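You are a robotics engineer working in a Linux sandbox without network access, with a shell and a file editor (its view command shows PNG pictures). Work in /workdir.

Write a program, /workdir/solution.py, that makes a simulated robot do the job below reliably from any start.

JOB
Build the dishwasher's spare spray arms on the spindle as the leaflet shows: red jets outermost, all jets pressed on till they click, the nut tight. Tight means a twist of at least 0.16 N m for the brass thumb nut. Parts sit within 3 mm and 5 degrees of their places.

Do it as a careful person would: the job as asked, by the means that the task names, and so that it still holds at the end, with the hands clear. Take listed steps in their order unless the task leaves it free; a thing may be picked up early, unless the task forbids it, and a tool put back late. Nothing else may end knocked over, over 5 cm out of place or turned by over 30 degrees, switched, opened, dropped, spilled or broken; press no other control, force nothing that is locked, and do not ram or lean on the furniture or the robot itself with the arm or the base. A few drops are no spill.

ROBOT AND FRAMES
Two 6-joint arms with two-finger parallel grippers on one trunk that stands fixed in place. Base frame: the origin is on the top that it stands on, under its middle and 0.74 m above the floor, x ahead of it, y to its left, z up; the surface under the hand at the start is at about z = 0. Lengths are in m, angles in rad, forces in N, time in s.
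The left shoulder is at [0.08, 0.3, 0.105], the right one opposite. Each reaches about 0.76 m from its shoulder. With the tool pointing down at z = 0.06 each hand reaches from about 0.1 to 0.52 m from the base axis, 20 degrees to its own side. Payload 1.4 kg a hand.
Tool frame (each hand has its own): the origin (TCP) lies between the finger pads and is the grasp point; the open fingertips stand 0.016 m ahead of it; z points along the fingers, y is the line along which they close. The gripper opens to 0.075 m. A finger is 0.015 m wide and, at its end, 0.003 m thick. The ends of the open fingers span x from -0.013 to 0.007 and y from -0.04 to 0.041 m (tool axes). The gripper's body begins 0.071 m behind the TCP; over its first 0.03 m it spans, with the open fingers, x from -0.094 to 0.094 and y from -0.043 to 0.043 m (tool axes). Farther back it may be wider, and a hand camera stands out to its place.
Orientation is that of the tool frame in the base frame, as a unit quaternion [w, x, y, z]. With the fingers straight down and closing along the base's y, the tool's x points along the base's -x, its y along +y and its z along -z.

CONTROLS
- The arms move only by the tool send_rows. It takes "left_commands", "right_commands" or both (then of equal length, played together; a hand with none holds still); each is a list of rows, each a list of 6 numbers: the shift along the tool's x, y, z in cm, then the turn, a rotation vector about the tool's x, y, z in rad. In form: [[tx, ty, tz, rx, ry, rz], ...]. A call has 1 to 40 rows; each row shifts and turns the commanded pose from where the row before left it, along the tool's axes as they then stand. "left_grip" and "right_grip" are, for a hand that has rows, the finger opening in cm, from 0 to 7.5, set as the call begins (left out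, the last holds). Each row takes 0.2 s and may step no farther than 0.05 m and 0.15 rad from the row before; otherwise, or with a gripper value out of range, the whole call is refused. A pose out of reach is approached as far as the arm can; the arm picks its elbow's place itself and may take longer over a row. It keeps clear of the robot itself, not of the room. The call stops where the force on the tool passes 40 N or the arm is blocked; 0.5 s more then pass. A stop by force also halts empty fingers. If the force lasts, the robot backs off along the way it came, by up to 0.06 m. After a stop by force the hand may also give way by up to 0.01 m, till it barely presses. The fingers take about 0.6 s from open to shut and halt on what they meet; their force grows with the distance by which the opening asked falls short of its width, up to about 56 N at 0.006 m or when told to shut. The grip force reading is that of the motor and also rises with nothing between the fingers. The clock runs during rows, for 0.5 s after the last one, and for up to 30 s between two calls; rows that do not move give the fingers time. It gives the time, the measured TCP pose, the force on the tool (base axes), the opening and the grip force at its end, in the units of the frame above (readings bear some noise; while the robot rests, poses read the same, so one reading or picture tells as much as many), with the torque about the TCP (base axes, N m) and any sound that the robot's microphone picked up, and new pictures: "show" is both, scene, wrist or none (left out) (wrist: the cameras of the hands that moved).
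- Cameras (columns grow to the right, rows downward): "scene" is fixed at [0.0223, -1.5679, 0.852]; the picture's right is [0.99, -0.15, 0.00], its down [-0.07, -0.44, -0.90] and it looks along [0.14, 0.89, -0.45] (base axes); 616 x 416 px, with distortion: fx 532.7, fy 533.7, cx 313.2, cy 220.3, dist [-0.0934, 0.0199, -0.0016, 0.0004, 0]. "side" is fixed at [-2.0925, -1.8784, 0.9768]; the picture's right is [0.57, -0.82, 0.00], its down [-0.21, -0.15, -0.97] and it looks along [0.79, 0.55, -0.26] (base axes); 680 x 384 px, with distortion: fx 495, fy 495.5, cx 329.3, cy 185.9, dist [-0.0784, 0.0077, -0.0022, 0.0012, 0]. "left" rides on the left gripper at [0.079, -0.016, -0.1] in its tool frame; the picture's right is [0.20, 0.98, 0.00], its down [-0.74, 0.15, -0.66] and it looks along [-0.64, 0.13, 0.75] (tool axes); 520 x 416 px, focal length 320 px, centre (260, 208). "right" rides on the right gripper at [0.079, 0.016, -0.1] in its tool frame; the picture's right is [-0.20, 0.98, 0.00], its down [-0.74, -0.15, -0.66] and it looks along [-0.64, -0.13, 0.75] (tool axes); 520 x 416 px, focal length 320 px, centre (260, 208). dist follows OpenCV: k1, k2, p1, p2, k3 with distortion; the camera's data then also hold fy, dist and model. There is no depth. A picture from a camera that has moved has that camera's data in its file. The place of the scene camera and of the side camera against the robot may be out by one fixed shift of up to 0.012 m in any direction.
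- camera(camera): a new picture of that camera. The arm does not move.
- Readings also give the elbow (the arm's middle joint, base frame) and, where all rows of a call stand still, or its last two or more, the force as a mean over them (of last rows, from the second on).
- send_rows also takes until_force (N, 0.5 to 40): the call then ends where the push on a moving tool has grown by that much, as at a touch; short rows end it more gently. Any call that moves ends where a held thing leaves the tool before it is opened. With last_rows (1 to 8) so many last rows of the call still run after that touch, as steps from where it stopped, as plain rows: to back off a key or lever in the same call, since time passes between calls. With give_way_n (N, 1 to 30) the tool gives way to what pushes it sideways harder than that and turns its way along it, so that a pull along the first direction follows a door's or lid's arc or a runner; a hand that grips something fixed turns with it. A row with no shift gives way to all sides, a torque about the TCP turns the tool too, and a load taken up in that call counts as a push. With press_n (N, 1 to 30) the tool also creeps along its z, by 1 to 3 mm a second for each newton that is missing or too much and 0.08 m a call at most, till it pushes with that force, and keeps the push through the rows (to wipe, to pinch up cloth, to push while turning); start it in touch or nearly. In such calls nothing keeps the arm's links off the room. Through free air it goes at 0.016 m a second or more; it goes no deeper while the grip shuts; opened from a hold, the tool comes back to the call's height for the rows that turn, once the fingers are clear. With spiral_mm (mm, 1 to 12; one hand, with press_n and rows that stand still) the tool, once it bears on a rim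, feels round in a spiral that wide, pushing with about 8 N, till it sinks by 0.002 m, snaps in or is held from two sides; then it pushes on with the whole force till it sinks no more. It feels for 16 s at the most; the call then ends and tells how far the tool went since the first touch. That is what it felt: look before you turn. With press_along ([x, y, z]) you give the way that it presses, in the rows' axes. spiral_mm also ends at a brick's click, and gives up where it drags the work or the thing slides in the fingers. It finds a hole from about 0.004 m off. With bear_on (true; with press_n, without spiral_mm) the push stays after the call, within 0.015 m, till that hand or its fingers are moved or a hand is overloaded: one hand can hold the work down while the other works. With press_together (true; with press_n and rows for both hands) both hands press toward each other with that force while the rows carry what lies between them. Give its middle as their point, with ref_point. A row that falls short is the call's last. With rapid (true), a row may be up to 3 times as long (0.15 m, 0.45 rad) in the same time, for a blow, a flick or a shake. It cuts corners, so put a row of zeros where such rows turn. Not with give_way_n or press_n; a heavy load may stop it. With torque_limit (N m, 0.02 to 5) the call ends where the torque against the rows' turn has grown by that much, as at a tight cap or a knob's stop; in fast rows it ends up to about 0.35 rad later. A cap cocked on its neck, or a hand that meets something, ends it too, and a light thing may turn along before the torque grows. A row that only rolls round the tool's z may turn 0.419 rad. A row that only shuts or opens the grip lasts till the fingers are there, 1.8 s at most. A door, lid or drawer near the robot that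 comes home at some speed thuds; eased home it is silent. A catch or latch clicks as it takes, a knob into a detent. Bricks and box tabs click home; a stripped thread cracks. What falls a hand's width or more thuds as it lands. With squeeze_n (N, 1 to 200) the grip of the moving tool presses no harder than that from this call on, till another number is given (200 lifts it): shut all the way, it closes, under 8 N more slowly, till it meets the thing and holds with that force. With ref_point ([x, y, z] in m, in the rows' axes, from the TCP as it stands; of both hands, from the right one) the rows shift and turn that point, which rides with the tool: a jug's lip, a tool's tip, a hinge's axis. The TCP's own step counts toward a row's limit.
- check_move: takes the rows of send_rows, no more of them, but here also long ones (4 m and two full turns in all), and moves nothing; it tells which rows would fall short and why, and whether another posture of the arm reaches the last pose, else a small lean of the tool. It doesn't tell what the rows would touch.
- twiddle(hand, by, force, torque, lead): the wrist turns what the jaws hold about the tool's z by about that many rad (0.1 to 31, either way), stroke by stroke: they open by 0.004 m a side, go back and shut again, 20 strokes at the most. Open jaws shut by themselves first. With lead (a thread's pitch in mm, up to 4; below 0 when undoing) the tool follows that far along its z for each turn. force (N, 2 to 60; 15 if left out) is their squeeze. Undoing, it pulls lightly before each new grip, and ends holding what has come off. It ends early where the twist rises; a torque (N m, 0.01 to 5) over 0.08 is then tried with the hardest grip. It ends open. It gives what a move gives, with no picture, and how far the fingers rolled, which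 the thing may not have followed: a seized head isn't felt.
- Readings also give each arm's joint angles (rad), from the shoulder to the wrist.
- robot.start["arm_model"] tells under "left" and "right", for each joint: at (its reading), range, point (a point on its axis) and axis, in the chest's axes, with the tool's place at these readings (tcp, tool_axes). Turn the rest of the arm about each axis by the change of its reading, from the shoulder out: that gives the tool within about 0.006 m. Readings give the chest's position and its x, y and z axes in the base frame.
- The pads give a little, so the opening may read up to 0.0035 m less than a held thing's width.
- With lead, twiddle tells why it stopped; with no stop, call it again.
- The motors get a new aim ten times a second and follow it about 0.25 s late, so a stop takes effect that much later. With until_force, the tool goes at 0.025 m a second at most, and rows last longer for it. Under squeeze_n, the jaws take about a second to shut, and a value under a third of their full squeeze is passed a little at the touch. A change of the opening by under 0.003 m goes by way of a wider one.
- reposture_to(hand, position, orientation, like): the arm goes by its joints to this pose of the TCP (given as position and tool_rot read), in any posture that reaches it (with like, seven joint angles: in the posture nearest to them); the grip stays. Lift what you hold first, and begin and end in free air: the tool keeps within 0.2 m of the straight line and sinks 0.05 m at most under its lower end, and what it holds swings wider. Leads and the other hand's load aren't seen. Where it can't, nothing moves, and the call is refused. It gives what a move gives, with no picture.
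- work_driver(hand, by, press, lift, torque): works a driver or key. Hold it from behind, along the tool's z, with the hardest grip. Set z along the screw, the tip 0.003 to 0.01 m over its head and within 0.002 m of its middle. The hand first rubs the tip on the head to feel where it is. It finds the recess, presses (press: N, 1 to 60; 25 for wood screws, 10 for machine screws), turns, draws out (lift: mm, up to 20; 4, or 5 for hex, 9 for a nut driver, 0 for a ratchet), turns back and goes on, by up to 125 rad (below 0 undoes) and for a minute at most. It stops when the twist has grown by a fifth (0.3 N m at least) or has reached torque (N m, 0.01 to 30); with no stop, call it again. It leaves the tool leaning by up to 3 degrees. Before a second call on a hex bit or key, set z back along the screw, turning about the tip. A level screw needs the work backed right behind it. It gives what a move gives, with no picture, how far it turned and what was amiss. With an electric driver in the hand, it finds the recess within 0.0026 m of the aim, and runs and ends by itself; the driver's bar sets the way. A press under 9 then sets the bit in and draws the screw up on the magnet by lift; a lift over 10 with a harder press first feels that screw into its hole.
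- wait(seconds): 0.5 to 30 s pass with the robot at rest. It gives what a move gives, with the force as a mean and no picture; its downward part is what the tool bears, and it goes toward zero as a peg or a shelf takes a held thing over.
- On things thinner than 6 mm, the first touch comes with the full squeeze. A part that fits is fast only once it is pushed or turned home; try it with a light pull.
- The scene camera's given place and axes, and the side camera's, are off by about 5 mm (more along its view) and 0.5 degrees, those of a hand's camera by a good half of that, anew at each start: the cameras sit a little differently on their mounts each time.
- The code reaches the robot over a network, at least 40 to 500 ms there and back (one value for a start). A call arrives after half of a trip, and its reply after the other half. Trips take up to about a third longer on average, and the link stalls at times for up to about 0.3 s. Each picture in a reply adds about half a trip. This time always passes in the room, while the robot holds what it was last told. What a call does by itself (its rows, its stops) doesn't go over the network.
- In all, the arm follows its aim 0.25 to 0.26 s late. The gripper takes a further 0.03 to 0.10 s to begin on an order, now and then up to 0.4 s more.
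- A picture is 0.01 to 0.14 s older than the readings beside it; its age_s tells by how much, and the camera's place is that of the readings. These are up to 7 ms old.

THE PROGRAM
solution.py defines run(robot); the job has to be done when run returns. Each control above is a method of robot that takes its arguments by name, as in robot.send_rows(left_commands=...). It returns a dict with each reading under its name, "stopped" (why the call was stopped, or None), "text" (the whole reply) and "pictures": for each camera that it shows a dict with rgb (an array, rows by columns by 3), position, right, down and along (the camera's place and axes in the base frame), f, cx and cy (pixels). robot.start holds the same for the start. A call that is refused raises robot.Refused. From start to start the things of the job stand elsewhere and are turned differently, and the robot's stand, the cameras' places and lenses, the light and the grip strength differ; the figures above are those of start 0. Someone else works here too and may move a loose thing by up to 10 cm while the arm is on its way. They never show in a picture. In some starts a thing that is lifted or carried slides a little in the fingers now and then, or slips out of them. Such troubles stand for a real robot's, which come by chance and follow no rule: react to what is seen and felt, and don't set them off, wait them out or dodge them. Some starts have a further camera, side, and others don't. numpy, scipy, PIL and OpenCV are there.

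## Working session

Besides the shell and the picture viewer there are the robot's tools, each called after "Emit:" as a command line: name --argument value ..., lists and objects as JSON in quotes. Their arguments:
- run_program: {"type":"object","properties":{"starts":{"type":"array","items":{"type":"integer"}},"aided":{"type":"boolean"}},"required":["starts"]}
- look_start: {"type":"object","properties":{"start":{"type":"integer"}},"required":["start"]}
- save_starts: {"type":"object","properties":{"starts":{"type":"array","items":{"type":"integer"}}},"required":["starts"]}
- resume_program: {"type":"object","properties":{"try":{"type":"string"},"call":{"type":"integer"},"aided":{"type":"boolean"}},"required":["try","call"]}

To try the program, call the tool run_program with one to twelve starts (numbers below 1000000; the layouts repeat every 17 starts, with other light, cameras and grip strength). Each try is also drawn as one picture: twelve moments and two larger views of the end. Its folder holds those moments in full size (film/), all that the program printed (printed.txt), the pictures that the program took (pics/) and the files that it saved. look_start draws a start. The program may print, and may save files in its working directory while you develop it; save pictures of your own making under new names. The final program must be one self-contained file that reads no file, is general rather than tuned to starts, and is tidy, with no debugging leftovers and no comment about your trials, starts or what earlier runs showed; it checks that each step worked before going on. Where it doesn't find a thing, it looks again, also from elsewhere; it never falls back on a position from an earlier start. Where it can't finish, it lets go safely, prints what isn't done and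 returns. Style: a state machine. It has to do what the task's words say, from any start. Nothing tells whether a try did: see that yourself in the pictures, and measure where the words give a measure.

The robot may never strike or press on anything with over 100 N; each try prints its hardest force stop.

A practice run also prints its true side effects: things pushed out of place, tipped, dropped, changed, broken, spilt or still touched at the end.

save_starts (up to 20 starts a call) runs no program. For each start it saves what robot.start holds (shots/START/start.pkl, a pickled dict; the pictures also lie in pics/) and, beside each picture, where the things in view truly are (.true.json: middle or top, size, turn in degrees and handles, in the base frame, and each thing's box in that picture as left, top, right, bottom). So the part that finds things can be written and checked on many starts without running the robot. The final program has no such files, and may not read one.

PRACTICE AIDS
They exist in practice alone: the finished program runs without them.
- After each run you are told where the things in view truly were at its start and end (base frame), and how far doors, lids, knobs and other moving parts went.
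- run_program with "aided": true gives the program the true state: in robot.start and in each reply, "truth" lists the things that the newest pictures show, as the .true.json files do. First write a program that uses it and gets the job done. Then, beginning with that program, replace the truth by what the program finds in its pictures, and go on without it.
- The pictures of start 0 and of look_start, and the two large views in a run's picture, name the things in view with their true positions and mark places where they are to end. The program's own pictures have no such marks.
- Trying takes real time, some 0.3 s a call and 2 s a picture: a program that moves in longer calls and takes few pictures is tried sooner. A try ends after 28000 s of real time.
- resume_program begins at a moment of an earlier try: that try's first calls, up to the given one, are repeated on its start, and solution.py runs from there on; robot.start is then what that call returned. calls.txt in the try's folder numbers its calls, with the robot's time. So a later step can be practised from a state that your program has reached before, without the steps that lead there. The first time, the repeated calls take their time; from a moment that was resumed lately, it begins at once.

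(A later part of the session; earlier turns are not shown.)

```bash
cd /workdir; head -c 29000 src/g_job.py
```

```text
# ---------------------------------------------------------------------------- the job

# Joint postures that together show the bench in reach of a hand; the last is out of the other's way.
SURVEY = np.array([
    [0.0, -0.4, 2.0, 1.1, 1.2, -1.3], [0.8, 0.0, 1.7, 1.4, 1.9, -1.6], [0.7, -0.1, 1.8, 1.35, 1.6, 0.0],
    [0.7, -0.6, 2.1, 1.1, 1.9, 1.2], [0.9, 0.4, 1.0, 1.4, 1.9, 0.9], [0.4, 0.4, 1.2, 1.3, 1.4, 1.3],
    [0.4, 0.2, 1.4, 1.4, 1.3, 1.7], [0.7, 0.2, 1.4, 1.3, 1.2, 1.8], [0.6, -0.1, 1.6, 1.4, 1.3, 1.9],
    [0.3, -0.3, 1.9, 1.4, 1.2, 1.5], [-0.2, 0.0, 1.7, 1.3, 1.1, 1.4], [-0.5, 0.4, 1.1, 1.2, 1.2, 1.8],
    [-0.6, 0.2, 1.1, 1.4, 1.2, 1.9], [-0.7, 0.1, 1.4, 1.4, 1.2, 1.8], [-1.1, -0.3, 1.9, 1.4, 1.1, 1.7],
    [-1.0, -0.2, 1.7, 1.4, 1.2, 1.3], [-1.3, -0.4, 2.0, 1.4, 1.3, 1.8], [-1.4, -0.1, 1.8, 1.4, 1.3, 1.0],
    [-0.9, -0.2, 1.8, 1.4, 1.57, 0.0]])
PARK = SURVEY[-1]
JOINT_STEP = 0.14
AWKWARD = 2.5            # a carry that costs more is better made by way of a free spot
# Where a jet is sent till it clicks: height over its seat and shift along the bar. The soft arm makes
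# about 0.5 N of each millimetre. The sweeps find a nipple that was missed; the last steps lift it off again.
PRESSING = np.array([(-2, 0), (-6, 0), (-10, 0), (-14, 0), (3, 0), (3, 5), (3, -5), (2, 0), (-6, 0), (-14, 0),
                     (2, 0), (2, 8), (2, -8), (2, 0), (-8, 0), (-16, 0), (-22, 0),
                     (-8, 0), (0, 0), (4, 0), (8, 0), (12, 0)]) * 1e-3
# How far aside a part is set down, try by try, till its hole finds the spindle; x is the hand's heading.
PECKS = np.vstack([np.zeros(3), 0.003 * level(np.radians([90, 270, 30, 210, 330, 150]))])


class Stuck(Exception):
    """The job can't go on."""


class Job:
    """The state machine. Each state is a method that returns the next one."""

    def __init__(self, robot):
        self.robot = robot
        self.hands = [Hand(robot, side) for side in ("right", "left")]
        self.bench = Bench(self.hands)
        self.hand = self.hands[0]        # the one at work
        self.window = {}                 # for each hand, a picture masked by its open fingers only
        self.plan = None
        self.hold = None                 # of the part in the hand
        self.blocked = None              # a thing that no hand can get at
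        self.cleared = set()             # things that need no moving aside
        self.doubted = []                # places where a hand came and did not see its part
        self.wanted = None               # weights over the bench of where to search
        self.turning = None
        self.nut_seat = None             # where the hand has to take the nut's foot
        self.lead = np.zeros(3)          # how far the hand is sent beyond it
        self.tight = False
        self.tries = Counter()

    def run(self):
        state = self.survey
        while state is not None:
            try:
                state = state()
            except (Halted, self.robot.Refused) as reason:
                print("stopped:", reason)
                state = self.recover if state != self.give_up else None
            except Stuck as reason:
                print("can't go on:", reason)
                state = self.give_up if state != self.give_up else None
        undone = [kind.name for kind in PARTS if self.bench.missing(kind)] + ["tightening the nut"] * (not self.tight)
        print("not done: " + ", ".join(undone) if undone else "done")

    @property
    def step(self):
        return len(self.bench.stack) + len(self.bench.jets)

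    @property
    def nut(self):
        """Where the nut's foot is, on the thread."""
        return self.nut_seat + self.bench.proud * UP

    def count(self, what, most):
        """Counts a try at something, within the present step of the leaflet."""
        key = what, self.step
        self.tries[key] += 1
        if self.tries[key] > most:
            raise Stuck(f"too many tries at {what}")
        return self.tries[key]

    # -- moving and looking

    def use(self, hand):
        """Makes this the hand at work, with the other one out of its way."""
        if hand is not self.hand:
            self.park()
            self.hand = hand

    def park(self):
        if np.abs(self.hand.aim - PARK).max() > 0.01:
            self.travel(joints=PARK, opening=OPEN)

    def travel(self, pose=None, joints=None, opening=None):
        """Takes the hand up, across, and down to a pose (or to a posture in the open)."""
        hand, obstacles = self.hand, Obstacles(self.bench, self.hand)
        up = column(Body(hand, hand.opening, self.hold), obstacles, *hand.planned(hand.aim), hand.aim)
        body = Body(hand, hand.opening if opening is None else opening, self.hold)
        ends = up[-1], joints if pose is None else column(body, obstacles, *pose)[-1]
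        corners = route(body, obstacles, *ends) or route(body, obstacles, *ends, rolls=(-1.6, -0.8, 0.0, 0.8, 1.6))
        if corners is None:
            hand.troublesome.append(joints if pose is None else hand.solve(*pose)[0])
            raise Halted("no clear way")
        if len(up) > 1:
            hand.glide(up[1:])
        hand.sag = hand.sag / 2
        legs = [polyline([a, b], JOINT_STEP) for a, b in zip(corners, corners[1:]) if a is not b]
        path = np.vstack([np.vstack([leg, leg[-1]]) for leg in legs])
        hand.follow(path, rest=1, opening=opening)
        hand.anchor()
        if pose is not None and np.linalg.norm(hand.settle(*pose, 0.004, 0.003, tries=2, spacing=0.01)) > 0.012:
            hand.abandon_move()
            hand.anchor()
            raise Halted("the arm strays from its way")

    def held_corners(self):
        position, axes = self.hand.now()
        return None if self.hold is None else position + self.hold.corners() @ axes.T

    def look(self, expected=None):
        shot = self.hand.shot()
        self.bench.observe(shot, self.held_corners(), expected)
        self.bench.adjust(2)
        return shot.locate()

    def look_at(self, points, weights):
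        """Takes a picture from where it shows the most of these points."""
        view = plan_view(self.bench, self.window, points, weights, self.count("looking", 60))
        if view is None:
            raise Stuck("no place to look from")
        self.use(view[0])
        self.travel(joints=view[1], opening=OPEN)
        return self.look()

    def rise(self, opening):
        """Lets go, and goes straight up as far as is needed and possible."""
        hand = self.hand
        hand.grip(opening)
        self.hold = None
        hand.glide(column(Body(hand, opening), Obstacles(self.bench, hand), *hand.planned(hand.aim), hand.aim), 6)

    def measure_hold(self, shot, loose):
        """Corrects the hold by where a picture shows the part. Gives the shift, or None if it doesn't sit as it should."""
        hold, kind = self.hold, self.hold.kind
        position, axes = self.hand.pose(shot.prepare().joints)
        upward, pivot = axes @ hold.axes[:, 2], position + axes @ GRASP_POINT
        top = position + axes @ hold.foot + kind.height * upward
        fitted, quality = trace_part(shot, kind, top, 0.005 if kind.is_jet else 0.006, upward, 0.03)
        swings = [] if kind.is_jet else [rotation(angle * axes[:, 1]) for angle in (-0.3, 0.3)]
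        swung = [trace_part(shot, kind, pivot + turn @ (top - pivot), 0.006, turn @ upward, 0.03)[1] for turn in swings]
        if quality < 0.52 or max(swung, default=0) > quality + 0.03:
            return None
        shift = shot.shift_onto(shot.project(fitted), top, loose)
        hold.foot = hold.foot + shift @ axes
        hold.foot[1] = np.clip(hold.foot[1], -0.0008, 0.0008)
        if kind.is_arm:
            yaw = hold.yaw(axes)
            found, score = bar_yaw(shot, kind, top + shift, yaw + np.radians(np.arange(-20, 20, 0.4)))
            if score > 0.4:
                hold.axes = hold.axes @ rotation((found - yaw) * UP)
        return shift

    def sight_goal(self, shot):
        """Where the held part's foot has to go, as this hand sees it from close by."""
        bench, goal = self.bench, self.plan.goal
        if goal.nipple:
            (arm, distance), top = goal.nipple, bench.nipple(*goal.nipple)
            pixel, swing = find_nipple(shot, arm, top), 15 * distance * level(bench.yaws[arm] + np.pi / 2)
            return top - NIPPLE * UP + (0 if pixel is None else shot.shift_onto(pixel, top, swing))
        foot, last = bench.axis(self.hold.kind.seat), bench.spindle.sightings[-1]
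        if last.joints is not shot.joints:
            return foot
        return foot + shot.shift_onto(last.bearing * shot.focal + shot.centre, bench.spindle.top + last.lift * UP)

    def holding(self):
        """Whether the fingers are as far apart as the planned hold has them."""
        return -0.004 < self.hand.opening - self.plan.hold.width < 0.002

    def held_foot(self):
        position, axes = self.hand.now()
        return position + axes @ self.hold.foot

    def over_goal(self, height, offset=0.0):
        """The tool's pose that has the held part's foot this far above its goal."""
        return self.hold.tool_pose(self.plan.goal.foot + height * UP + offset, self.plan.place_yaw)

    def hand_relative(self, offsets):
        """Offsets along and across the hand's heading, in base axes."""
        return offsets @ rotation(heading_of(self.hand.now()[1]) * UP).T

    # -- states: finding out

    def survey(self):
        self.count("the survey", 3)
        for hand in self.hands:
            if np.abs(hand.aim - hand.chain.home).max() < 0.05:
                lifts = hand.now()[0] + np.array([[0, 0, 0.02], [0, 0, 0.04], [-0.01, 0, 0.06]])
                hand.follow(hand.solve(lifts, tool_axes(0.0, np.array([0.05, 0.2, 0.35])), hand.joints)[0])
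                hand.anchor()
        self.hands[1].follow(polyline([self.hands[1].aim, PARK], JOINT_STEP))
        shots = []
        for hand in self.hands:
            for posture in SURVEY:
                hand.follow(polyline([hand.aim, posture], JOINT_STEP), rest=2)
                shots.append(hand.shot())
            self.window[hand] = copy(shots[-1]).prepare()
            self.window[hand].clear = cv2.erode(self.window[hand].clear, np.ones((41, 41)), borderValue=0)
        return self.choose if self.bench.survey(shots) else self.survey

    def search(self):
        """Looks where a part is most likely to be, and wherever no picture has shown the bench yet."""
        points = self.bench.axis(0) + BENCH_GRID
        if self.wanted is None:
            self.wanted = self.bench.unseen + 0.02
            if self.doubted:
                self.wanted += 4 * np.exp(-(np.linalg.norm((points - self.doubted[-1])[:, :2], axis=1) / 0.1) ** 2)
            self.wanted *= (np.min([np.linalg.norm(points - h.chain.shoulder, axis=1) for h in self.hands], 0) < 0.66) & \
                (points[:, 0] > 0.03)
        shot = self.look_at(points, self.wanted)
        self.wanted *= np.where(shot.shows(points), 0.15, 1)
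        self.wanted *= np.where(replace(self.window[self.hand], place=shot.place, axes=shot.axes).shows(points), 0.6, 1)
        return self.choose

    def choose(self):
        """Decides what comes next."""
        bench = self.bench
        kind = next((kind for kind in PARTS if bench.missing(kind)), None)
        if kind is None:
            return self.inspect if self.tight else self.reach_nut
        fallen = [thing for thing in bench.loose() if thing.kind.fallen is kind]
        if not bench.loose(kind) and not fallen:
            return self.search
        if kind is WIDE and any(len(bench.loose(k)) < bench.missing(k) for k in PARTS) and self.tries["stocktaking"] < 8:
            self.tries["stocktaking"] += 1
            return self.search
        self.wanted = None
        self.count("the " + kind.name, 40)
        if not bench.loose(kind):
            self.blocked, self.plan = fallen[0], plan_upending(bench, fallen[0])
            return self.unblock if self.plan is None else self.fetch
        if kind is WIDE and self.plan_clearing():
            return self.fetch
        tolerance = 0.035 if kind in (BUSH, NUT) else 0.15
        astray = [arm for arm in bench.yaws if abs(bench.astray(arm)) > tolerance and self.tries[arm, kind] < 4]
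        later = bench.foreseen(kind) if astray else bench
        self.plan = plan_fitting(later, bench.loose(kind)[:bench.missing(kind)], goals_for(later, kind))
        leaning = bench.leans(self.plan.thing)
        if self.plan.cost > AWKWARD or leaning:
            relay = plan_relay(bench, self.plan.thing, self.plan.goal.nipple)
            if relay is not None and (relay.cost < self.plan.cost or leaning):
                self.plan = relay
                return self.fetch
        if self.plan.cost == np.inf:
            self.blocked = self.plan.thing
            return self.unblock
        if astray:
            self.tries[astray[0], kind] += 1
            self.turning = astray[0], bench.astray(astray[0])
            return self.turn_arm
        return self.fetch

    def unblock(self):
        """No hand can get at a part: looks at it closely, then turns the arms away or moves a neighbour aside."""
        bench, thing = self.bench, self.blocked
        if self.count(f"getting at the {thing.kind.name}", 10) % 3 != 1:
            yaws = plan_unblocking(bench, thing)
            if yaws is not None:
                self.turning = max(((arm, yaws[arm] - bench.yaws[arm]) for arm in yaws), key=lambda turn: abs(turn[1]))
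                return self.turn_arm
            for other in sorted(bench.loose(), key=thing.gap):
                if other is not thing and thing.gap(other) < 0.06:
                    self.plan = plan_upending(bench, other) if other.kind.fallen else plan_relay(bench, other)
                    if self.plan is not None:
                        return self.fetch
        self.look_at(circle(thing.top, 0.03, count=8)[0], np.ones(8))
        return self.choose

    def plan_clearing(self):
        """Plans to move aside a part that the arms would hinder once they are on. False if there is none."""
        for kind in PARTS[PARTS.index(WIDE) + 1:]:
            later = self.bench.foreseen(kind)
            things = [thing for thing in self.bench.loose(kind)[:kind.count] if thing not in self.cleared]
            plans = carries(later, things, goals_for(later, kind)) if things else {}
            for thing in things:
                cost = min(plan.cost for plan in plans.values() if plan.thing is thing)
                self.plan = plan_relay(self.bench, thing) if cost > AWKWARD else None
                if self.plan is not None and self.plan.cost < cost + 1:
                    return True
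                self.cleared.add(thing)
        return False

    # -- states: carrying

    def fetch(self):
        """Goes above the part, and makes sure that it still lies there."""
        plan, thing = self.plan, self.plan.thing
        self.use(plan.hand)
        top, yaw = thing.top.copy(), thing.yaw
        self.travel(plan.hold.tool_pose(thing.foot + HOVER * UP, plan.pick_yaw), opening=plan.opening)
        shot = self.look(thing)
        if thing.misses == np.inf:
            print(f"the {thing.kind.name} doesn't lie as it seemed to")
            return self.choose
        if not thing.seen_in(shot.joints) and all(np.linalg.norm(top - place) > 0.01 for place in self.doubted):
            print(f"the {thing.kind.name} isn't where it was")
            self.doubted.append(top)
            self.bench.strike_off(thing)
            return self.choose
        joints = self.hand.solve(*plan.hold.tool_pose(thing.foot, plan.pick_yaw))[0]
        clear = Obstacles(self.bench, self.hand, thing).clearance(*Body(self.hand, plan.opening).at(joints))
        turned = abs(wrap(thing.yaw - yaw, np.pi)) > 0.1 if thing.kind.is_arm else abs(wrap(thing.yaw - yaw)) > 0.3
        if np.linalg.norm(thing.top - top) > 0.005 or turned or clear < 0.001:
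            return self.choose
        return self.grasp

    def grasp(self):
        hand, plan, thing = self.hand, self.plan, self.plan.thing
        position, axes = plan.hold.tool_pose(thing.foot, plan.pick_yaw)
        hand.settle(position + (thing.kind.height - thing.kind.grip + 0.002) * UP, axes, 0.002, 0.003, tries=2)
        arrived = hand.settle(position, axes, 0.0012, 0.0012, tries=4)[2] < 0.004
        position, axes = hand.now()
        if arrived:
            hand.grip(0)
        self.bench.strike_off(thing)
        if not self.holding():
            print(f"the fingers didn't get the {thing.kind.name}")
            self.doubted.append(thing.top)
            self.rise(plan.opening)
            self.look()
            return self.choose
        if plan.release is not None:
            self.hold = plan.release
            return self.upend
        self.hold = replace(plan.hold, foot=(thing.foot - position) @ axes * [1, 0, 1], lean=0.0,
                            axes=axes.T @ rotation(plan.pick_yaw * UP) @ rotation([plan.hold.lean, 0, 0]))
        plan.hold = replace(plan.hold, lean=0.0)
        self.measure_hold(hand.shot(), 0.8 * UP)
        return self.carry

    def carry(self):
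        """Brings the part above its goal, and looks at both."""
        self.count("carrying", 30)
        plan, kind = self.plan, self.hold.kind
        if plan.goal.nipple:
            plan.goal.foot = self.bench.nipple(*plan.goal.nipple) - NIPPLE * UP
        cost, plan.place_yaw = place_options(self.bench, self.hand, [self.hold], plan.goal)[0]
        if cost == np.inf:
            return self.find_spot
        planned = plan.goal.foot
        self.travel(self.over_goal(plan.goal.hover))
        shot = self.look()
        if not self.holding():
            return self.recover
        shift = self.measure_hold(shot, 2 * UP)
        if plan.goal.aside:
            return self.put_down
        if shift is None:
            print(f"the {kind.name} has shifted in the fingers")
            return self.find_spot
        plan.goal.foot = self.sight_goal(shot)
        if np.linalg.norm(plan.goal.foot - planned) > 0.01:
            return self.carry
        return self.press if kind.is_jet else self.start_nut if kind is NUT else self.thread

    def upend(self):
        """Brings a fallen part above a free spot, and tilts it on the way."""
        self.count("carrying", 30)
        self.travel(self.over_goal(self.plan.goal.hover))
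        return self.put_down

    def find_spot(self):
        """The part can't be fitted as it is held, so it is to be put down."""
        for spot in free_spots(self.bench, self.hold.kind):
            if place_options(self.bench, self.hand, [self.hold], spot)[0][0] < np.inf:
                self.plan.goal = spot
                return self.carry
        raise Stuck("no free spot on the mat")

    def put_down(self):
        kind, foot = self.hold.kind, self.plan.goal.foot
        self.hand.settle(*self.over_goal(0.0), 0.003, 0.0012, tries=2, spacing=0.004)
        self.rise(2 * kind.radius + ROOMY)
        self.look()
        if all(np.linalg.norm(thing.foot - foot) > 0.02 for thing in self.bench.loose()):
            self.doubted.append(foot)
        return self.choose

    # -- states: fitting

    def thread(self):
        """Lowers a part over the spindle's tip and shoulder to its seat."""
        hand, kind, bench = self.hand, self.hold.kind, self.bench
        heights = np.array([SPINDLE_TIP + 0.004, SHOULDER + 0.004, SHOULDER - 0.009, kind.seat + 0.003]) - kind.seat
        offset = 0.0
        hand.settle(*self.over_goal(heights[0]), 0.001, 0.003)
        for above, below in zip(heights, heights[1:]):
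            sag = hand.sag
            for attempt, offset in enumerate(offset + self.hand_relative(PECKS)):
                if attempt:
                    hand.sag = sag
                    hand.settle(*self.over_goal(above, offset), 0.001, 0.003, tries=2)
                if hand.settle(*self.over_goal(below, offset), 0.002, 0.003, tries=2)[2] < 0.004:
                    break
            else:
                print(f"the {kind.name} doesn't slide down")
                hand.sag = sag
                return self.back_off("threading")
        if not self.holding():
            return self.recover
        bench.stack.append(kind)
        if kind.is_arm:
            bench.yaws[kind] = self.plan.place_yaw
        self.rise(2 * kind.radius + ROOMY)
        return self.check_stack

    def back_off(self, what):
        """Lifts a part that didn't go on, for another try; each second time, it is put down and gripped anew."""
        self.hand.glide(self.hand.line(*self.over_goal(self.plan.goal.hover), 0.005))
        return self.carry if self.count(what, 11) % 2 else self.find_spot

    def check_stack(self):
        """Makes sure by a picture that the last part sits on the spindle."""
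        bench, shot = self.bench, self.look()
        top = bench.axis(bench.stack_sections()[-1][2])
        for _ in range(3):
            if bench.spindle.seen_in(shot.joints):
                return self.choose
            shot = self.look_at(circle(top, 0.02, count=8)[0] + 0.01 * UP, np.ones(8))
        if not bench.spindle.seen_in(shot.joints):
            print(f"the {bench.stack[-1].name} isn't on the spindle")
            bench.yaws.pop(bench.stack.pop(), None)
            self.tight = False
            self.doubted.append(top)
        return self.choose

    def press(self):
        """Presses a jet onto its nipple till it clicks."""
        hand, kind, goal = self.hand, self.hold.kind, self.plan.goal
        along = np.sign(goal.nipple[1]) * level(self.bench.yaws[goal.nipple[0]])
        # The arm tips outward under the push, and slanted fingers let the jet sit back a little.
        goal.foot = goal.foot + 0.0007 * along + self.hand_relative([0.0007, 0, 0])
        hand.heard.clear()
        hand.settle(*self.over_goal(NIPPLE + 0.003), 0.001, 0.002)
        for height, shift in PRESSING:
            if not hand.hears("snap"):
                hand.glide(hand.line(*self.over_goal(height, shift * along), 0.002), calming=3)
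        if not hand.hears("snap"):
            print(f"the {kind.name} didn't click")
            return self.back_off("pressing")
        self.bench.jets[goal.nipple] = kind
        position, axes = hand.now()
        hand.glide(hand.line(position - max((self.held_foot() - goal.foot)[2], 0) * UP, axes, 0.005))
        self.rise(2 * kind.radius + ROOMY)
        self.look()
        return self.choose

    def turn_arm(self):
        """Turns an arm on the spindle, with a finger on each side of its bar."""
        bench, (arm, angle) = self.bench, self.turning
        self.count("turning the arms", 20)
        for angle in np.clip(angle, -0.8, 0.8) * np.array([1, 0.5, 0.25]):
            if (found := plan_turn(bench, arm, angle)) is not None:
                break
        else:
            print(f"no hand can turn the {arm.name} just now")
            return self.choose
        (hand, hold), target, foot = found, bench.yaws[arm] + angle, bench.axis(arm.seat)
        self.use(hand)
        planned, width = bench.yaws[arm], 2 * arm.half_width
        self.travel(hold.tool_pose(foot + 0.03 * UP, planned), opening=width + ROOMY)
        self.look()
        if abs(bench.yaws[arm] - planned) > 0.06:
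            return self.choose
        hand.settle(*hold.tool_pose(foot, bench.yaws[arm]), 0.002, 0.002, tries=2)
        arc = np.linspace(bench.yaws[arm], target, int(abs(angle) / 0.04) + 3)
        hand.glide(hand.solve(*hold.tool_pose(foot, np.r_[[arc[0]] * 3, arc]), hand.aim)[0], opening=width + 0.002)
        hand.settle(*hold.tool_pose(foot, target), 0.001, 0.003, tries=2)
        bench.yaws[arm] = target
        self.rise(width + ROOMY)
        self.look()
        return self.choose

    def nut_arc(self, hold, foot, turn):
        """Joint waypoints that take the hand round the nut, to this far clockwise from a stroke's beginning."""
        done = wrap(self.plan.place_yaw - hold.yaw(self.hand.planned(self.hand.aim)[1]))
        turns = np.linspace(done, turn, int(abs(turn - done) / 0.12) + 2)[1:]
        return self.hand.solve(*hold.tool_pose(foot, self.plan.place_yaw - turns))[0]

    def start_nut(self):
        """Presses the nut lightly on the spindle's tip and turns it, till a light pull shows that the thread has it."""
        hand, goal, on_tip = self.hand, self.plan.goal, SPINDLE_TIP - NUT.seat
        for offset in self.hand_relative(PECKS + [0.001, 0, 0]):      # slanted fingers let it sit back a little
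            hand.settle(*self.over_goal(on_tip + 0.004, offset), 0.0008, 0.002)
            hand.glide(hand.line(*self.over_goal(on_tip - 0.009, offset), 0.002), calming=3)
            hand.follow(self.nut_arc(self.hold, goal.foot + offset + (on_tip - 0.013) * UP, YAWS[STROKE]), rest=1)
            (position, axes), foot = hand.now(), self.held_foot()
            hand.glide(hand.line(position + 0.012 * UP, axes, 0.004), calming=3)
            if not self.holding():
                return self.recover
            if (self.held_foot() - foot)[2] < 0.005:
                break
            hand.follow(self.nut_arc(self.hold, goal.foot + (on_tip + 0.009) * UP, 0.0))
        else:
            print("the thread didn't take the nut")
            return self.back_off("starting the nut")
        self.nut_seat = goal.foot + (foot - goal.foot + offset) * [0.5, 0.5, 0]
        self.bench.stack.append(NUT)
        self.bench.proud = NUT_CATCHES - NUT.seat
        self.hold = None
        hand.glide(hand.line(position, axes, 0.005))
        return self.screw

    def reach_nut(self):
        """Brings the open fingers round the nut on its thread again."""
        plan = self.plan
        self.use(plan.hand)
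        self.travel(plan.hold.tool_pose(self.nut + 0.02 * UP, plan.place_yaw), opening=2 * NUT.radius + ROOMY)
        self.hand.settle(*plan.hold.tool_pose(self.nut, plan.place_yaw))
        return self.tighten

    def regrip_nut(self):
        """Opens, goes back to a stroke's beginning, and learns how far the hand trails on that way."""
        hand, hold = self.hand, self.plan.hold
        hand.follow(np.vstack([[hand.aim] * 3, self.nut_arc(hold, self.nut + self.lead, 0.0)]), rest=1,
                    opening=2 * NUT.radius + ROOMY)
        position, axes = hand.now()
        miss = position + axes @ hold.foot - self.nut
        self.lead = np.clip(self.lead - 0.4 * miss, -0.005, 0.005)
        if np.abs(miss).max() > 0.003:
            sag = hand.sag
            hand.settle(*hold.tool_pose(self.nut, self.plan.place_yaw), 0.0025, 0.002)
            hand.sag = sag
        return miss

    def screw(self):
        """Runs the nut down by one stroke, with a grip that slips when it bears."""
        hand = self.hand
        self.count("screwing the nut down", 45)
        self.bench.proud = max(0.0, self.bench.proud - NUT_PITCH * YAWS[STROKE] / (2 * np.pi))
        self.regrip_nut()
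        stroke = self.nut_arc(self.plan.hold, self.nut + min(self.lead[2], 0) * UP, YAWS[STROKE])
        hand.follow(np.vstack([[hand.aim] * 5, stroke]), rest=1, opening=0, squeeze_n=35)
        if not self.holding():
            raise Halted("the fingers lost the nut")
        return self.tighten if hand.twist > 0.24 else self.screw

    def tighten(self):
        """Turns the nut on with the full grip, a little at a time, till the twist is well over what is asked."""
        self.regrip_nut()
        self.hand.grip(0)
        for turn in np.arange(0.055, 1.1, 0.055):
            self.hand.follow(self.nut_arc(self.plan.hold, self.nut, turn), rest=2)
            if self.hand.twist > 0.45:
                self.tight, self.bench.proud = True, 0.0
                self.rise(2 * NUT.radius + ROOMY)
                return self.check_stack
        return self.screw

    # -- states: ending

    def inspect(self):
        """A last look at how the arms stand."""
        bench = self.bench
        for arm in reversed(bench.yaws):
            while arm not in bench.arms_seen:
                swings = [0.0] if self.count(f"seeing the {arm.name}", 16) % 2 else [0.0, 0.8, 1.6, 2.4]
                points = [bench.nipple(arm, d, bench.yaws[arm] + swing) for d in arm.nipples for swing in swings]
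                self.look_at(points + 0.012 * UP, np.ones(len(points)))
            if abs(bench.astray(arm)) > 0.02 and self.tries[arm, None] < 4:
                self.tries[arm, None] += 1
                self.turning = arm, bench.astray(arm)
                return self.turn_arm
        self.park()
        return None

    def recover(self):
        """After a stop or a slip: finds out what the hand holds, and goes on from there."""
        self.count("recovering", 10)
        if self.bench.spindle is None:
            return self.survey
        self.hand.sag = np.zeros(6)
        if self.hold is not None and self.holding():
            return self.upend if self
```

```bash
cd /workdir; tail -c +29001 src/g_job.py
```

```text
.hold.kind.fallen else self.carry
        if self.hold is not None:
            print(f"the {self.hold.kind.name} has slipped from the fingers")
            self.doubted.append(self.held_foot())
        self.rise(min(OPEN, max(self.hand.opening + SNUG, 0.045 if NUT in self.bench.stack else 0.03)))
        if NUT in self.bench.stack:
            return self.check_stack
        self.look()
        return self.choose

    def give_up(self):
        """Puts down what the hand holds, on a free spot or else where it is, and takes the hand clear."""
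        self.tries.clear()
        if self.hold is not None:
            with suppress(Halted, Stuck):
                self.find_spot()
                self.carry()
        if self.hold is not None:
            self.plan.goal = Goal(self.held_foot() * [1, 1, 0] + MAT * UP, HOVER, aside=True)
            self.plan.place_yaw = self.hold.yaw(self.hand.now()[1])
            self.put_down()
        if self.bench.spindle is not None:
            self.rise(min(OPEN, self.hand.opening + SNUG))
            self.park()
        return None


def run(robot):
    Job(robot).run()
```

```bash
cd /workdir; cat src/a_base.py src/b_hand.py src/c_parts.py
```

```text
"""Builds the dishwasher's spray arm set on its spindle.

The hands first survey the bench with their cameras. That gives a map of the parts and,
from the same pictures, the errors of the arms' readings. A state machine (class Job) then
takes the parts in the leaflet's order: it plans a grasp, looks again, picks, fits, and
checks the fit. Lengths are in m and angles in rad, in the base frame unless noted.
"""
from collections import Counter
from contextlib import suppress
from copy import copy
from dataclasses import dataclass, field, replace
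from itertools import combinations, permutations, product

import cv2
import numpy as np
from scipy.spatial.transform import Rotation

cv2.setNumThreads(1)


# ---------------------------------------------------------------------------- geometry

UP = np.array([0.0, 0.0, 1.0])
LEAST_ELBOW_BEND = 0.5       # with a straighter elbow the arm strays from its rows


def wrap(angle, period=2 * np.pi):
    return (angle + period / 2) % period - period / 2


def unit(vectors):
    return vectors / np.maximum(np.linalg.norm(vectors, axis=-1, keepdims=True), 1e-12)


def level(angle):
    """Horizontal unit vectors at these angles from the base's x."""
    angle = np.asarray(angle, float)
    return np.stack([np.cos(angle), np.sin(angle), np.zeros_like(angle)], -1)


def rotation(vector):
    return Rotation.from_rotvec(vector).as_matrix()


def rotation_vector(matrix):
    return Rotation.from_matrix(matrix).as_rotvec()


def tool_axes(heading, tilt):
    """Fingers down and tilted toward `heading`, closing along a level line across it."""
    heading, tilt = np.broadcast_arrays(heading, tilt)
    across = level(heading + np.pi / 2)
    along = np.sin(tilt)[..., None] * level(heading) - np.cos(tilt)[..., None] * UP
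    return np.stack([np.cross(across, along), across, along], -1)


def heading_of(axes):
    return np.arctan2(-axes[..., 0, 1], axes[..., 1, 1])


def polyline(corners, spacing):
    """Points along straight lines through the corners, without the first corner."""
    corners = np.asarray(corners, float)
    pieces = []
    for a, b in zip(corners[:-1], corners[1:]):
        count = max(1, int(np.ceil(np.linalg.norm((b - a) / spacing))))
        pieces.append(np.linspace(a, b, count + 1)[1:])
    return np.concatenate(pieces)


class Chain:
    """Kinematics of one arm as its readings give them, for many postures at once."""

    def __init__(self, model, chest):
        self.used = [i for i, (low, high) in enumerate(model["range"]) if high > low]
        self.home = np.array(model["at"])[self.used]
        self.low, self.high = np.array(model["range"])[self.used].T
        self.low[2] = LEAST_ELBOW_BEND
        self.points = np.array(model["point"])[self.used] + chest
        self.axes = unit(np.array(model["axis"], float)[self.used])
        self.crosses = np.cross(np.eye(3), self.axes[:, None])
        self.tcp = np.array(model["tcp"]) + chest
        self.tool = Rotation.from_matrix(np.array(model["tool_axes"]).T).as_matrix()
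        self.shoulder = self.points[0]

    def forward(self, joints, jacobian=False):
        turn, shift = np.eye(3), np.zeros(3)
        axes, points = [], []
        for i, (point, cross) in enumerate(zip(self.points, self.crosses)):
            angle = (joints[..., i] - self.home[i])[..., None, None]
            pivot = turn @ point + shift
            turn = turn @ (np.eye(3) + np.sin(angle) * cross + (1 - np.cos(angle)) * (cross @ cross))
            shift = pivot - turn @ point
            axes.append(turn @ self.axes[i])
            points.append(turn @ point + shift)
        position = turn @ self.tcp + shift
        if not jacobian:
            return position, turn @ self.tool
        axes, points = np.stack(axes, -2), np.stack(points, -2)
        columns = np.concatenate([np.cross(axes, position[..., None, :] - points), axes], -1)
        return position, turn @ self.tool, columns.swapaxes(-1, -2)

    def inverse(self, position, axes, seed=None):
        """Joint angles for these poses, and whether each pose was reached."""
        if seed is None:
            away = position - self.shoulder
            azimuth = np.arctan2(away[..., 1], away[..., 0])
            seed = np.broadcast_to(self.home, azimuth.shape + (6,)).copy()
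            seed[..., 0] += np.sign(self.axes[0, 2]) * azimuth
            seed[..., 5] += np.sign(self.axes[5, 2]) * wrap(heading_of(axes) - azimuth)
        joints = np.broadcast_to(seed, position.shape[:-1] + (6,)).copy()
        weight = np.array([1, 1, 1, 0.3, 0.3, 0.3])
        for _ in range(25):
            now, now_axes, columns = self.forward(joints, True)
            twist = 0.5 * np.cross(now_axes, axes, axis=-2).sum(-1)
            miss = np.concatenate([position - now, twist], -1) * weight
            size = np.linalg.norm(miss, axis=-1)
            if size.max() < 1e-5:
                break
            columns = columns * weight[:, None]
            rows = columns.swapaxes(-1, -2)
            step = (rows @ np.linalg.solve(columns @ rows + 1e-5 * np.eye(6), miss[..., None]))[..., 0]
            joints += step * 0.4 / np.maximum(np.abs(step).max(-1, keepdims=True), 0.4)
            joints = np.clip(joints, self.low - 0.2, self.high + 0.2)
        return joints, size < 3e-4


# ---------------------------------------------------------------------------- the hands

FRICTION = np.array([9, 24, 18, 14, 10, 10]) * 1e-3    # how far a joint trails its command
SHAKE = FRICTION * [1, 1, -1, 1, 1, 1]                 # frees all joints, hardly moves the TCP
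PLAY = np.array([3.1, 0.5, 0.2, 0.4, 1.2, 1.6]) * 1e-3  # of the gears, to each side
FLEX = np.array([0, 26, 5, 48, 130, 0]) * 1e-3         # bending for each metre of the hand's lever
HAND_MIDDLE = np.array([-0.044, 0.0, -0.1])
OPEN = 0.075

# What a hand's calibration holds, with the spread expected of it: offsets of the joint
# readings, shift and turn of the camera on its mount, shift and turn of the arm's base.
ERROR_SPREAD = np.r_[np.radians([0.3, 0.8, 0.8, 3, 1.3, 2.5]), [0.004] * 3, np.radians([0.35] * 3),
                     [0.02, 0.005, 0.008], np.radians([0.5, 1, 0.3])]


# A finger's outline in the tool frame: x, z and thickness. It flares out toward -x.
FINGER = np.array([(7, -55, 24), (7, -15, 7), (5, 16, 3), (-4, 16, 3), (-33, -15, 7),
                   (-50, -33, 15), (-100, -50, 22), (-100, -62, 24)]) * 1e-3
FINGERTIPS = np.array([[0.004, -0.0399, 0.0165], [0.004, 0.0399, 0.0165]])    # as pictured, when open


def gripper_pieces(opening):
    """Corners of the two fingers and of the palm, in the tool frame."""
    x, z, thickness = FINGER.T
    fingers = [np.vstack([np.c_[x, side * (opening / 2 + 0 * x), z], np.c_[x, side * (opening / 2 + thickness), z]])
               for side in (-1, 1)]
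    return fingers + [np.array(list(product((-0.1, 0.0), (-0.06, 0.06), (-0.062, -0.08))))]


class Halted(Exception):
    """A move did not run to its end."""


@dataclass(eq=False)
class Shot:
    """A wrist picture, with the state of the arm that took it."""
    hand: "Hand"
    rgb: np.ndarray
    joints: np.ndarray
    opening: float
    focal: float
    centre: np.ndarray
    place: np.ndarray = None
    axes: np.ndarray = None
    tones: np.ndarray = None
    clear: np.ndarray = None

    def locate(self):
        """Works out where the camera was, by the hand's present calibration."""
        self.place, self.axes = self.hand.camera(self.joints)
        return self

    def prepare(self):
        """Makes the log picture, in which contrast is the same in light and shade, and masks the gripper."""
        self.locate()
        self.tones = np.log(cv2.GaussianBlur(self.rgb.astype(np.float32), (0, 0), 0.6) + 10)
        self.clear = np.ones(self.rgb.shape[:2], np.float32)
        position, axes = self.hand.pose(self.joints)
        for piece in gripper_pieces(self.opening):
            self.hide(piece @ axes.T + position)
        return self

    def forget(self):
        self.tones = self.clear = None

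    def hide(self, points):
        """Masks the convex thing that has these corners."""
        points = points[(points - self.place) @ self.axes[:, 2] > 0.02]
        if len(points) > 2:
            cv2.fillConvexPoly(self.clear, cv2.convexHull(self.project(points).round().astype(np.int32)), 0)

    def project(self, points):
        local = (points - self.place) @ self.axes
        return local[..., :2] / np.maximum(local[..., 2:], 1e-3) * self.focal + self.centre

    def ray(self, pixels):
        flat = (pixels - self.centre) / self.focal
        return np.concatenate([flat, np.ones_like(flat[..., :1])], -1) @ self.axes.T

    def at_height(self, pixels, z):
        ray = self.ray(pixels)
        return self.place + ray * (z - self.place[2]) / np.minimum(ray[..., 2:], -1e-3)

    def shift_onto(self, pixel, point, loose=(0.0, 0.0, 0.0)):
        """The least shift that brings a point onto a pixel's ray; `loose` is a way that it goes more easily."""
        ray, weights = self.ray(pixel), np.linalg.inv(np.eye(3) + np.outer(loose, loose))
        return self.place + ray * (ray @ weights @ (point - self.place)) / (ray @ weights @ ray) - point

    def scale(self, point):
        """Pixels to the metre at this point."""
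        return self.focal / np.maximum((point - self.place) @ self.axes[:, 2], 1e-3)

    def steepness(self, point):
        """Sine of the angle at which the camera looks down on this point."""
        return unit(self.place - point)[..., 2]

    def sees(self, pixels):
        return sample(self.clear, pixels) > 0.99

    def shows(self, points):
        """Which points are in plain view: unmasked, near, and seen from well above."""
        return self.sees(self.project(points)) & (self.steepness(points) > 0.58) & \
            (np.linalg.norm(points - self.place, axis=-1) < 0.42) & ((points - self.place) @ self.axes[:, 2] > 0.05)


def sample(picture, pixels):
    """The picture's values at these pixels; zero outside it."""
    grid = np.float32(pixels).reshape(-1, pixels.shape[-2] if pixels.ndim > 1 else 1, 2)
    values = cv2.remap(picture, np.clip(grid, -9, 9999), None, cv2.INTER_LINEAR)
    return values.reshape(pixels.shape[:-1] + picture.shape[2:])


class Hand:
    """One arm with its gripper and camera. Poses here are true ones, not read ones."""

    def __init__(self, robot, side):
        start = robot.start
        self.robot, self.side = robot, side
        self.chain = Chain(start["arm_model"][side], np.array(start["chest position"]))
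        self.error = np.zeros(len(ERROR_SPREAD))
        self.sag = np.zeros(6)
        self.heard = []
        self.troublesome = []        # postures that the arm could not be brought to
        self.read(start)
        self.resync()
        picture = start["pictures"][side]
        position, axes = self.command
        self.mount = axes.T @ (picture["position"] - position), axes.T @ self.picture_axes(picture)

    @staticmethod
    def picture_axes(picture):
        columns = np.array([picture["right"], picture["down"], picture["along"]]).T
        return Rotation.from_matrix(columns).as_matrix()

    def read(self, reply):
        key = self.side + "_"
        w, x, y, z = reply[key + "tool_rot"]
        self.reading = np.array(reply[key + "position"]), Rotation.from_quat([x, y, z, w]).as_matrix()
        self.angles = list(reply[key + "joint angles"])
        self.joints = self.chain.inverse(*self.reading, np.array(self.angles)[self.chain.used])[0]
        self.opening = reply[key + "width"]
        self.twist = reply[key + "wrist_torque"][2]
        if reply.get("heard"):
            self.heard.append(str(reply["heard"]))

    def resync(self):
        """After a stop the robot takes the measured pose for the commanded one."""
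        self.command = self.reading
        self.ordered = self.aim = self.joints

    def check(self, reply):
        """Reads a move's reply, and raises Halted if the move was cut short."""
        self.read(reply)
        if reply["stopped"] or "commanded pose is now" in reply["text"] or any("reach" in key for key in reply):
            self.abandon_move()
            raise Halted(reply["stopped"] or "a pose was out of reach")

    def abandon_move(self):
        self.troublesome.append(self.aim)
        self.resync()

    def anchor(self):
        """Rows are relative; this absolute move makes sure of the commanded pose."""
        position, axes = self.command
        x, y, z, w = Rotation.from_matrix(axes).as_quat().tolist()
        with suppress(self.robot.Refused):
            self.check(self.robot.reposture_to(hand=self.side, position=position.tolist(), orientation=[w, x, y, z],
                                               like=self.angles))

    def pose(self, joints, error=None):
        error = self.error if error is None else error
        position, axes = self.chain.forward(joints + error[:6])
        turn, base = rotation(error[15:18]), self.chain.shoulder
        return (position - base) @ turn.T + base + error[12:15], turn @ axes

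    def camera(self, joints, error=None):
        error = self.error if error is None else error
        position, axes = self.pose(joints, error)
        place, turn = self.camera_in_tool(error)
        return position + axes @ place, axes @ turn

    def camera_in_tool(self, error=None):
        error = self.error if error is None else error
        return self.mount[0] + error[6:9], self.mount[1] @ rotation(error[9:12])

    def bending(self, joints):
        """How far the hand's weight turns the links away from their readings."""
        _, axes, columns = self.chain.forward(joints, True)
        lever = columns[..., 2, :] + np.cross(columns[..., 3:, :], (axes @ HAND_MIDDLE)[..., None], axis=-2)[..., 2, :]
        return -FLEX * lever

    def links(self, joints):
        """Where the links stand: bent, and behind the motors by the gears' play."""
        return joints + self.bending(joints) - PLAY * np.tanh((self.ordered - joints) / 0.005)

    def now(self):
        return self.pose(self.links(self.joints))

    def planned(self, joints):
        return self.pose(joints + self.bending(joints))

    def solve(self, position, axes, seed=None):
        """Joint readings for true poses, and how far each is from a joint's limit."""
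        turn, base = rotation(self.error[15:18]), self.chain.shoulder
        joints, reached = self.chain.inverse((position - self.error[12:15] - base) @ turn + base,
                                             turn.T @ axes, seed)
        joints = joints - self.error[:6]
        joints = joints - self.bending(joints)
        room = np.minimum(joints - self.chain.low, self.chain.high - joints).min(-1)
        return joints, np.where(reached, room, -1.0)

    def steps(self, orders):
        """Joint angles that lead through these, each no more than a row from the one before."""
        path = np.vstack([self.ordered, np.clip(orders, self.chain.low + 0.004, self.chain.high - 0.004)])
        positions, axes = self.chain.forward(path)
        turns = rotation_vector(axes[:-1].swapaxes(1, 2) @ axes[1:])
        counts = np.maximum(np.linalg.norm(np.diff(positions, axis=0), axis=1) / 0.042,
                            np.linalg.norm(turns, axis=1) / 0.135)
        return np.concatenate([np.linspace(a, b, int(n) + 2)[1:] for a, b, n in zip(path, path[1:], counts)])

    def rows(self, steps):
        """Rows for these steps, and the pose they end at. The robot rounds rows, so each makes up for the last."""
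        (position, axes), rows = self.command, []
        for next_position, next_axes in zip(*self.chain.forward(steps)):
            shift, turn = (100 * (next_position - position) @ axes).round(2), rotation_vector(axes.T @ next_axes).round(3)
            position, axes = position + axes @ shift / 100, axes @ rotation(turn)
            rows.append([*shift.tolist(), *turn.tolist()])
        return rows, (position, axes)

    def send(self, orders, opening=None, **options):
        steps = self.steps(orders)
        if opening is not None:
            options[self.side + "_grip"] = float(100 * np.clip(opening, 0, OPEN))
        for batch in np.split(steps, range(40, len(steps), 40)):
            options[self.side + "_commands"], end = self.rows(batch)
            self.check(self.robot.send_rows(**options))
            self.ordered, self.command = batch[-1], end

    def follow(self, path, rest=0, **options):
        """Goes through joint waypoints, with the command ahead by each joint's friction."""
        steps = np.diff(np.vstack([self.aim, path]), axis=0)
        orders = path + self.sag + 0.8 * FRICTION * np.tanh(steps / 0.004)
        self.aim = path[-1]
        self.send(np.vstack([orders] + [orders[-1]] * rest), **options)

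    def line(self, position, axes, spacing):
        """Joint waypoints of the straight way from where the hand is aimed to this pose."""
        start, start_axes = self.planned(self.aim)
        turn = rotation_vector(axes @ start_axes.T)
        count = int(max(np.linalg.norm(position - start) / spacing, np.linalg.norm(turn) / 0.1)) + 1
        shares = np.linspace(0, 1, count + 1)[1:, None]
        path, room = self.solve(start + shares * (position - start), rotation(shares * turn) @ start_axes, self.aim)
        if room.min() < -0.02:
            raise Halted("a pose is out of reach")
        return path

    def glide(self, path, calming=0, opening=None):
        """Goes through joint waypoints with a slight shake, so that friction holds no joint back."""
        strength = np.r_[np.full(len(path), 1.3), np.linspace(1.6, 0.6, calming), 0, 0]
        path = np.vstack([path] + [path[-1]] * (calming + 2))
        self.aim = path[-1]
        self.send(path + self.sag + (strength * (-1) ** np.arange(len(path)))[:, None] * SHAKE, opening)

    def settle(self, position, axes, sideways=0.001, upright=0.0015, tries=3, spacing=0.005):
        """Goes straight to a pose and works off what is left of the error. Gives that rest."""
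        for _ in range(tries):
            self.glide(self.line(position, axes, spacing), calming=12)
            miss = self.now()[0] - position
            behind = self.aim + self.bending(self.joints) - self.links(self.joints)
            self.sag = np.clip(self.sag + 0.7 * behind, -0.025, 0.025)
            if np.linalg.norm(miss[:2]) < sideways and abs(miss[2]) < upright:
                break
        return miss

    def grip(self, opening):
        self.send(np.tile(self.ordered, (6 if opening == 0 else 4, 1)), opening=opening, squeeze_n=200)

    def hears(self, sound):
        return any(sound in text for text in self.heard)

    def shot(self):
        picture = self.robot.camera(camera=self.side)["pictures"][self.side]
        axes = self.picture_axes(picture) @ self.mount[1].T
        joints = self.chain.inverse(picture["position"] - axes @ self.mount[0], axes, self.joints)[0]
        centre = np.array([picture["cx"], picture["cy"]]) - 0.5
        return Shot(self, np.asarray(picture["rgb"]), self.links(joints), self.opening, picture["f"], centre).locate()


# ---------------------------------------------------------------------------- the kit

@dataclass(frozen=True)
class Kind:
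    """A kind of part: a round body with a hole, and for the two arms a bar with nipples."""
    name: str
    radius: float
    height: float
    hole: float
    count: int = 1
    seat: float = 0.0            # height of its foot once it is built in
    grip: float = 0.003          # how far above its foot the fingers end
    half_length: float = 0.0
    half_width: float = 0.0
    half_top: float = 0.0        # the bar's sides are rounded; its flat top is this wide
    nipples: tuple = ()
    nipple_radius: float = 0.0
    shades: tuple = (0, 256)     # how bright a grey part's top may look
    fallen: "Kind" = None        # if this stands for a part that has fallen over: that part's kind

    @property
    def is_arm(self):
        return self.half_length > 0

    @property
    def is_jet(self):
        return self.count > 1

    @property
    def holes(self):
        """Radii of the openings in its foot and in its top."""
        return 0.52 * self.radius if self.is_jet else self.hole, self.hole

    @property
    def sections(self):
        """Its round body as cylinders: the radius, and the heights of both ends above its foot."""
        if self.is_jet:
            return (self.radius, 0.0005, 0.007), (0.97 * self.radius, 0.007, 0.0117), (0.56 * self.radius, 0.0146, 0.015)
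        if self is NUT:
            return (0.0094, 0.0, 0.005), (self.radius, 0.005, self.height)
        return ((self.radius, 0.0, self.height),)


MAT = 0.003
NIPPLE = 0.008                   # how far a nipple stands up from its bar
SPINDLE = Kind("spindle", 0.045, 0.006, 0.0175, shades=(25, 125))
SHOULDER, SPINDLE_TIP = 0.099, 0.111          # between them is the thread
SPINDLE_SECTIONS = ((0.045, 0.003, 0.009), (0.0175, 0.009, 0.029), (0.0067, 0.029, SHOULDER), (0.004, SHOULDER, SPINDLE_TIP))
RING = Kind("slide ring", 0.0171, 0.009, 0.007, seat=0.029, grip=0.0015, shades=(120, 256))
WIDE = Kind("wide wash arm", 0.0219, 0.026, 0.007, seat=0.038, grip=0.008, half_length=0.149, half_width=0.014,
            half_top=0.012, nipples=(-0.131, -0.093, -0.055, 0.055, 0.093, 0.131), nipple_radius=0.004, shades=(60, 200))
BLUE = Kind("blue wash jet", 0.009, 0.015, 0.002, count=4, grip=0.0045)
RED = Kind("red drive jet", 0.009, 0.015, 0.002, count=2, grip=0.0045)
BUSH = Kind("spacer bush", 0.0127, 0.016, 0.008, seat=0.064, shades=(10, 105))
THIN = Kind("thin rinse arm", 0.0158, 0.020, 0.007, seat=0.080, grip=0.004, half_length=0.13, half_width=0.008,
            half_top=0.0075, nipples=(-0.112, -0.061, 0.061, 0.112), nipple_radius=0.0026, shades=(60, 200))
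YELLOW = Kind("yellow rinse jet", 0.007, 0.015, 0.0016, count=4, grip=0.0045)
NUT = Kind("brass thumb nut", 0.0157, 0.015, 0.004, seat=0.100, grip=0.005)
PARTS = (RING, WIDE, BLUE, RED, BUSH, THIN, YELLOW, NUT)
# After a fall, a small part may lie on its side (its yaw is then where its top points) or upside down.
ON_SIDE = {kind: Kind(kind.name + " on its side", kind.radius, 2 * kind.radius, 0.0, half_width=kind.height / 2,
                      grip=max(kind.radius - 0.006, 0.002), fallen=kind) for kind in PARTS if not kind.is_arm}
UPTURNED = {kind: Kind("upturned " + kind.name, kind.radius, kind.height, 0.0, grip=0.002, fallen=kind)
            for kind in (BLUE, RED, YELLOW, NUT)}
WANTED_YAW = {WIDE: np.pi / 2, THIN: 0.0}
JET_PLACES = {BLUE: [(WIDE, d) for d in WIDE.nipples[1:-1]],
              RED: [(WIDE, WIDE.nipples[0]), (WIDE, WIDE.nipples[-1])],
              YELLOW: [(THIN, d) for d in THIN.nipples]}
NUT_PITCH, NUT_CATCHES = 0.00125, 0.1065      # the height of its foot when the thread takes it
```

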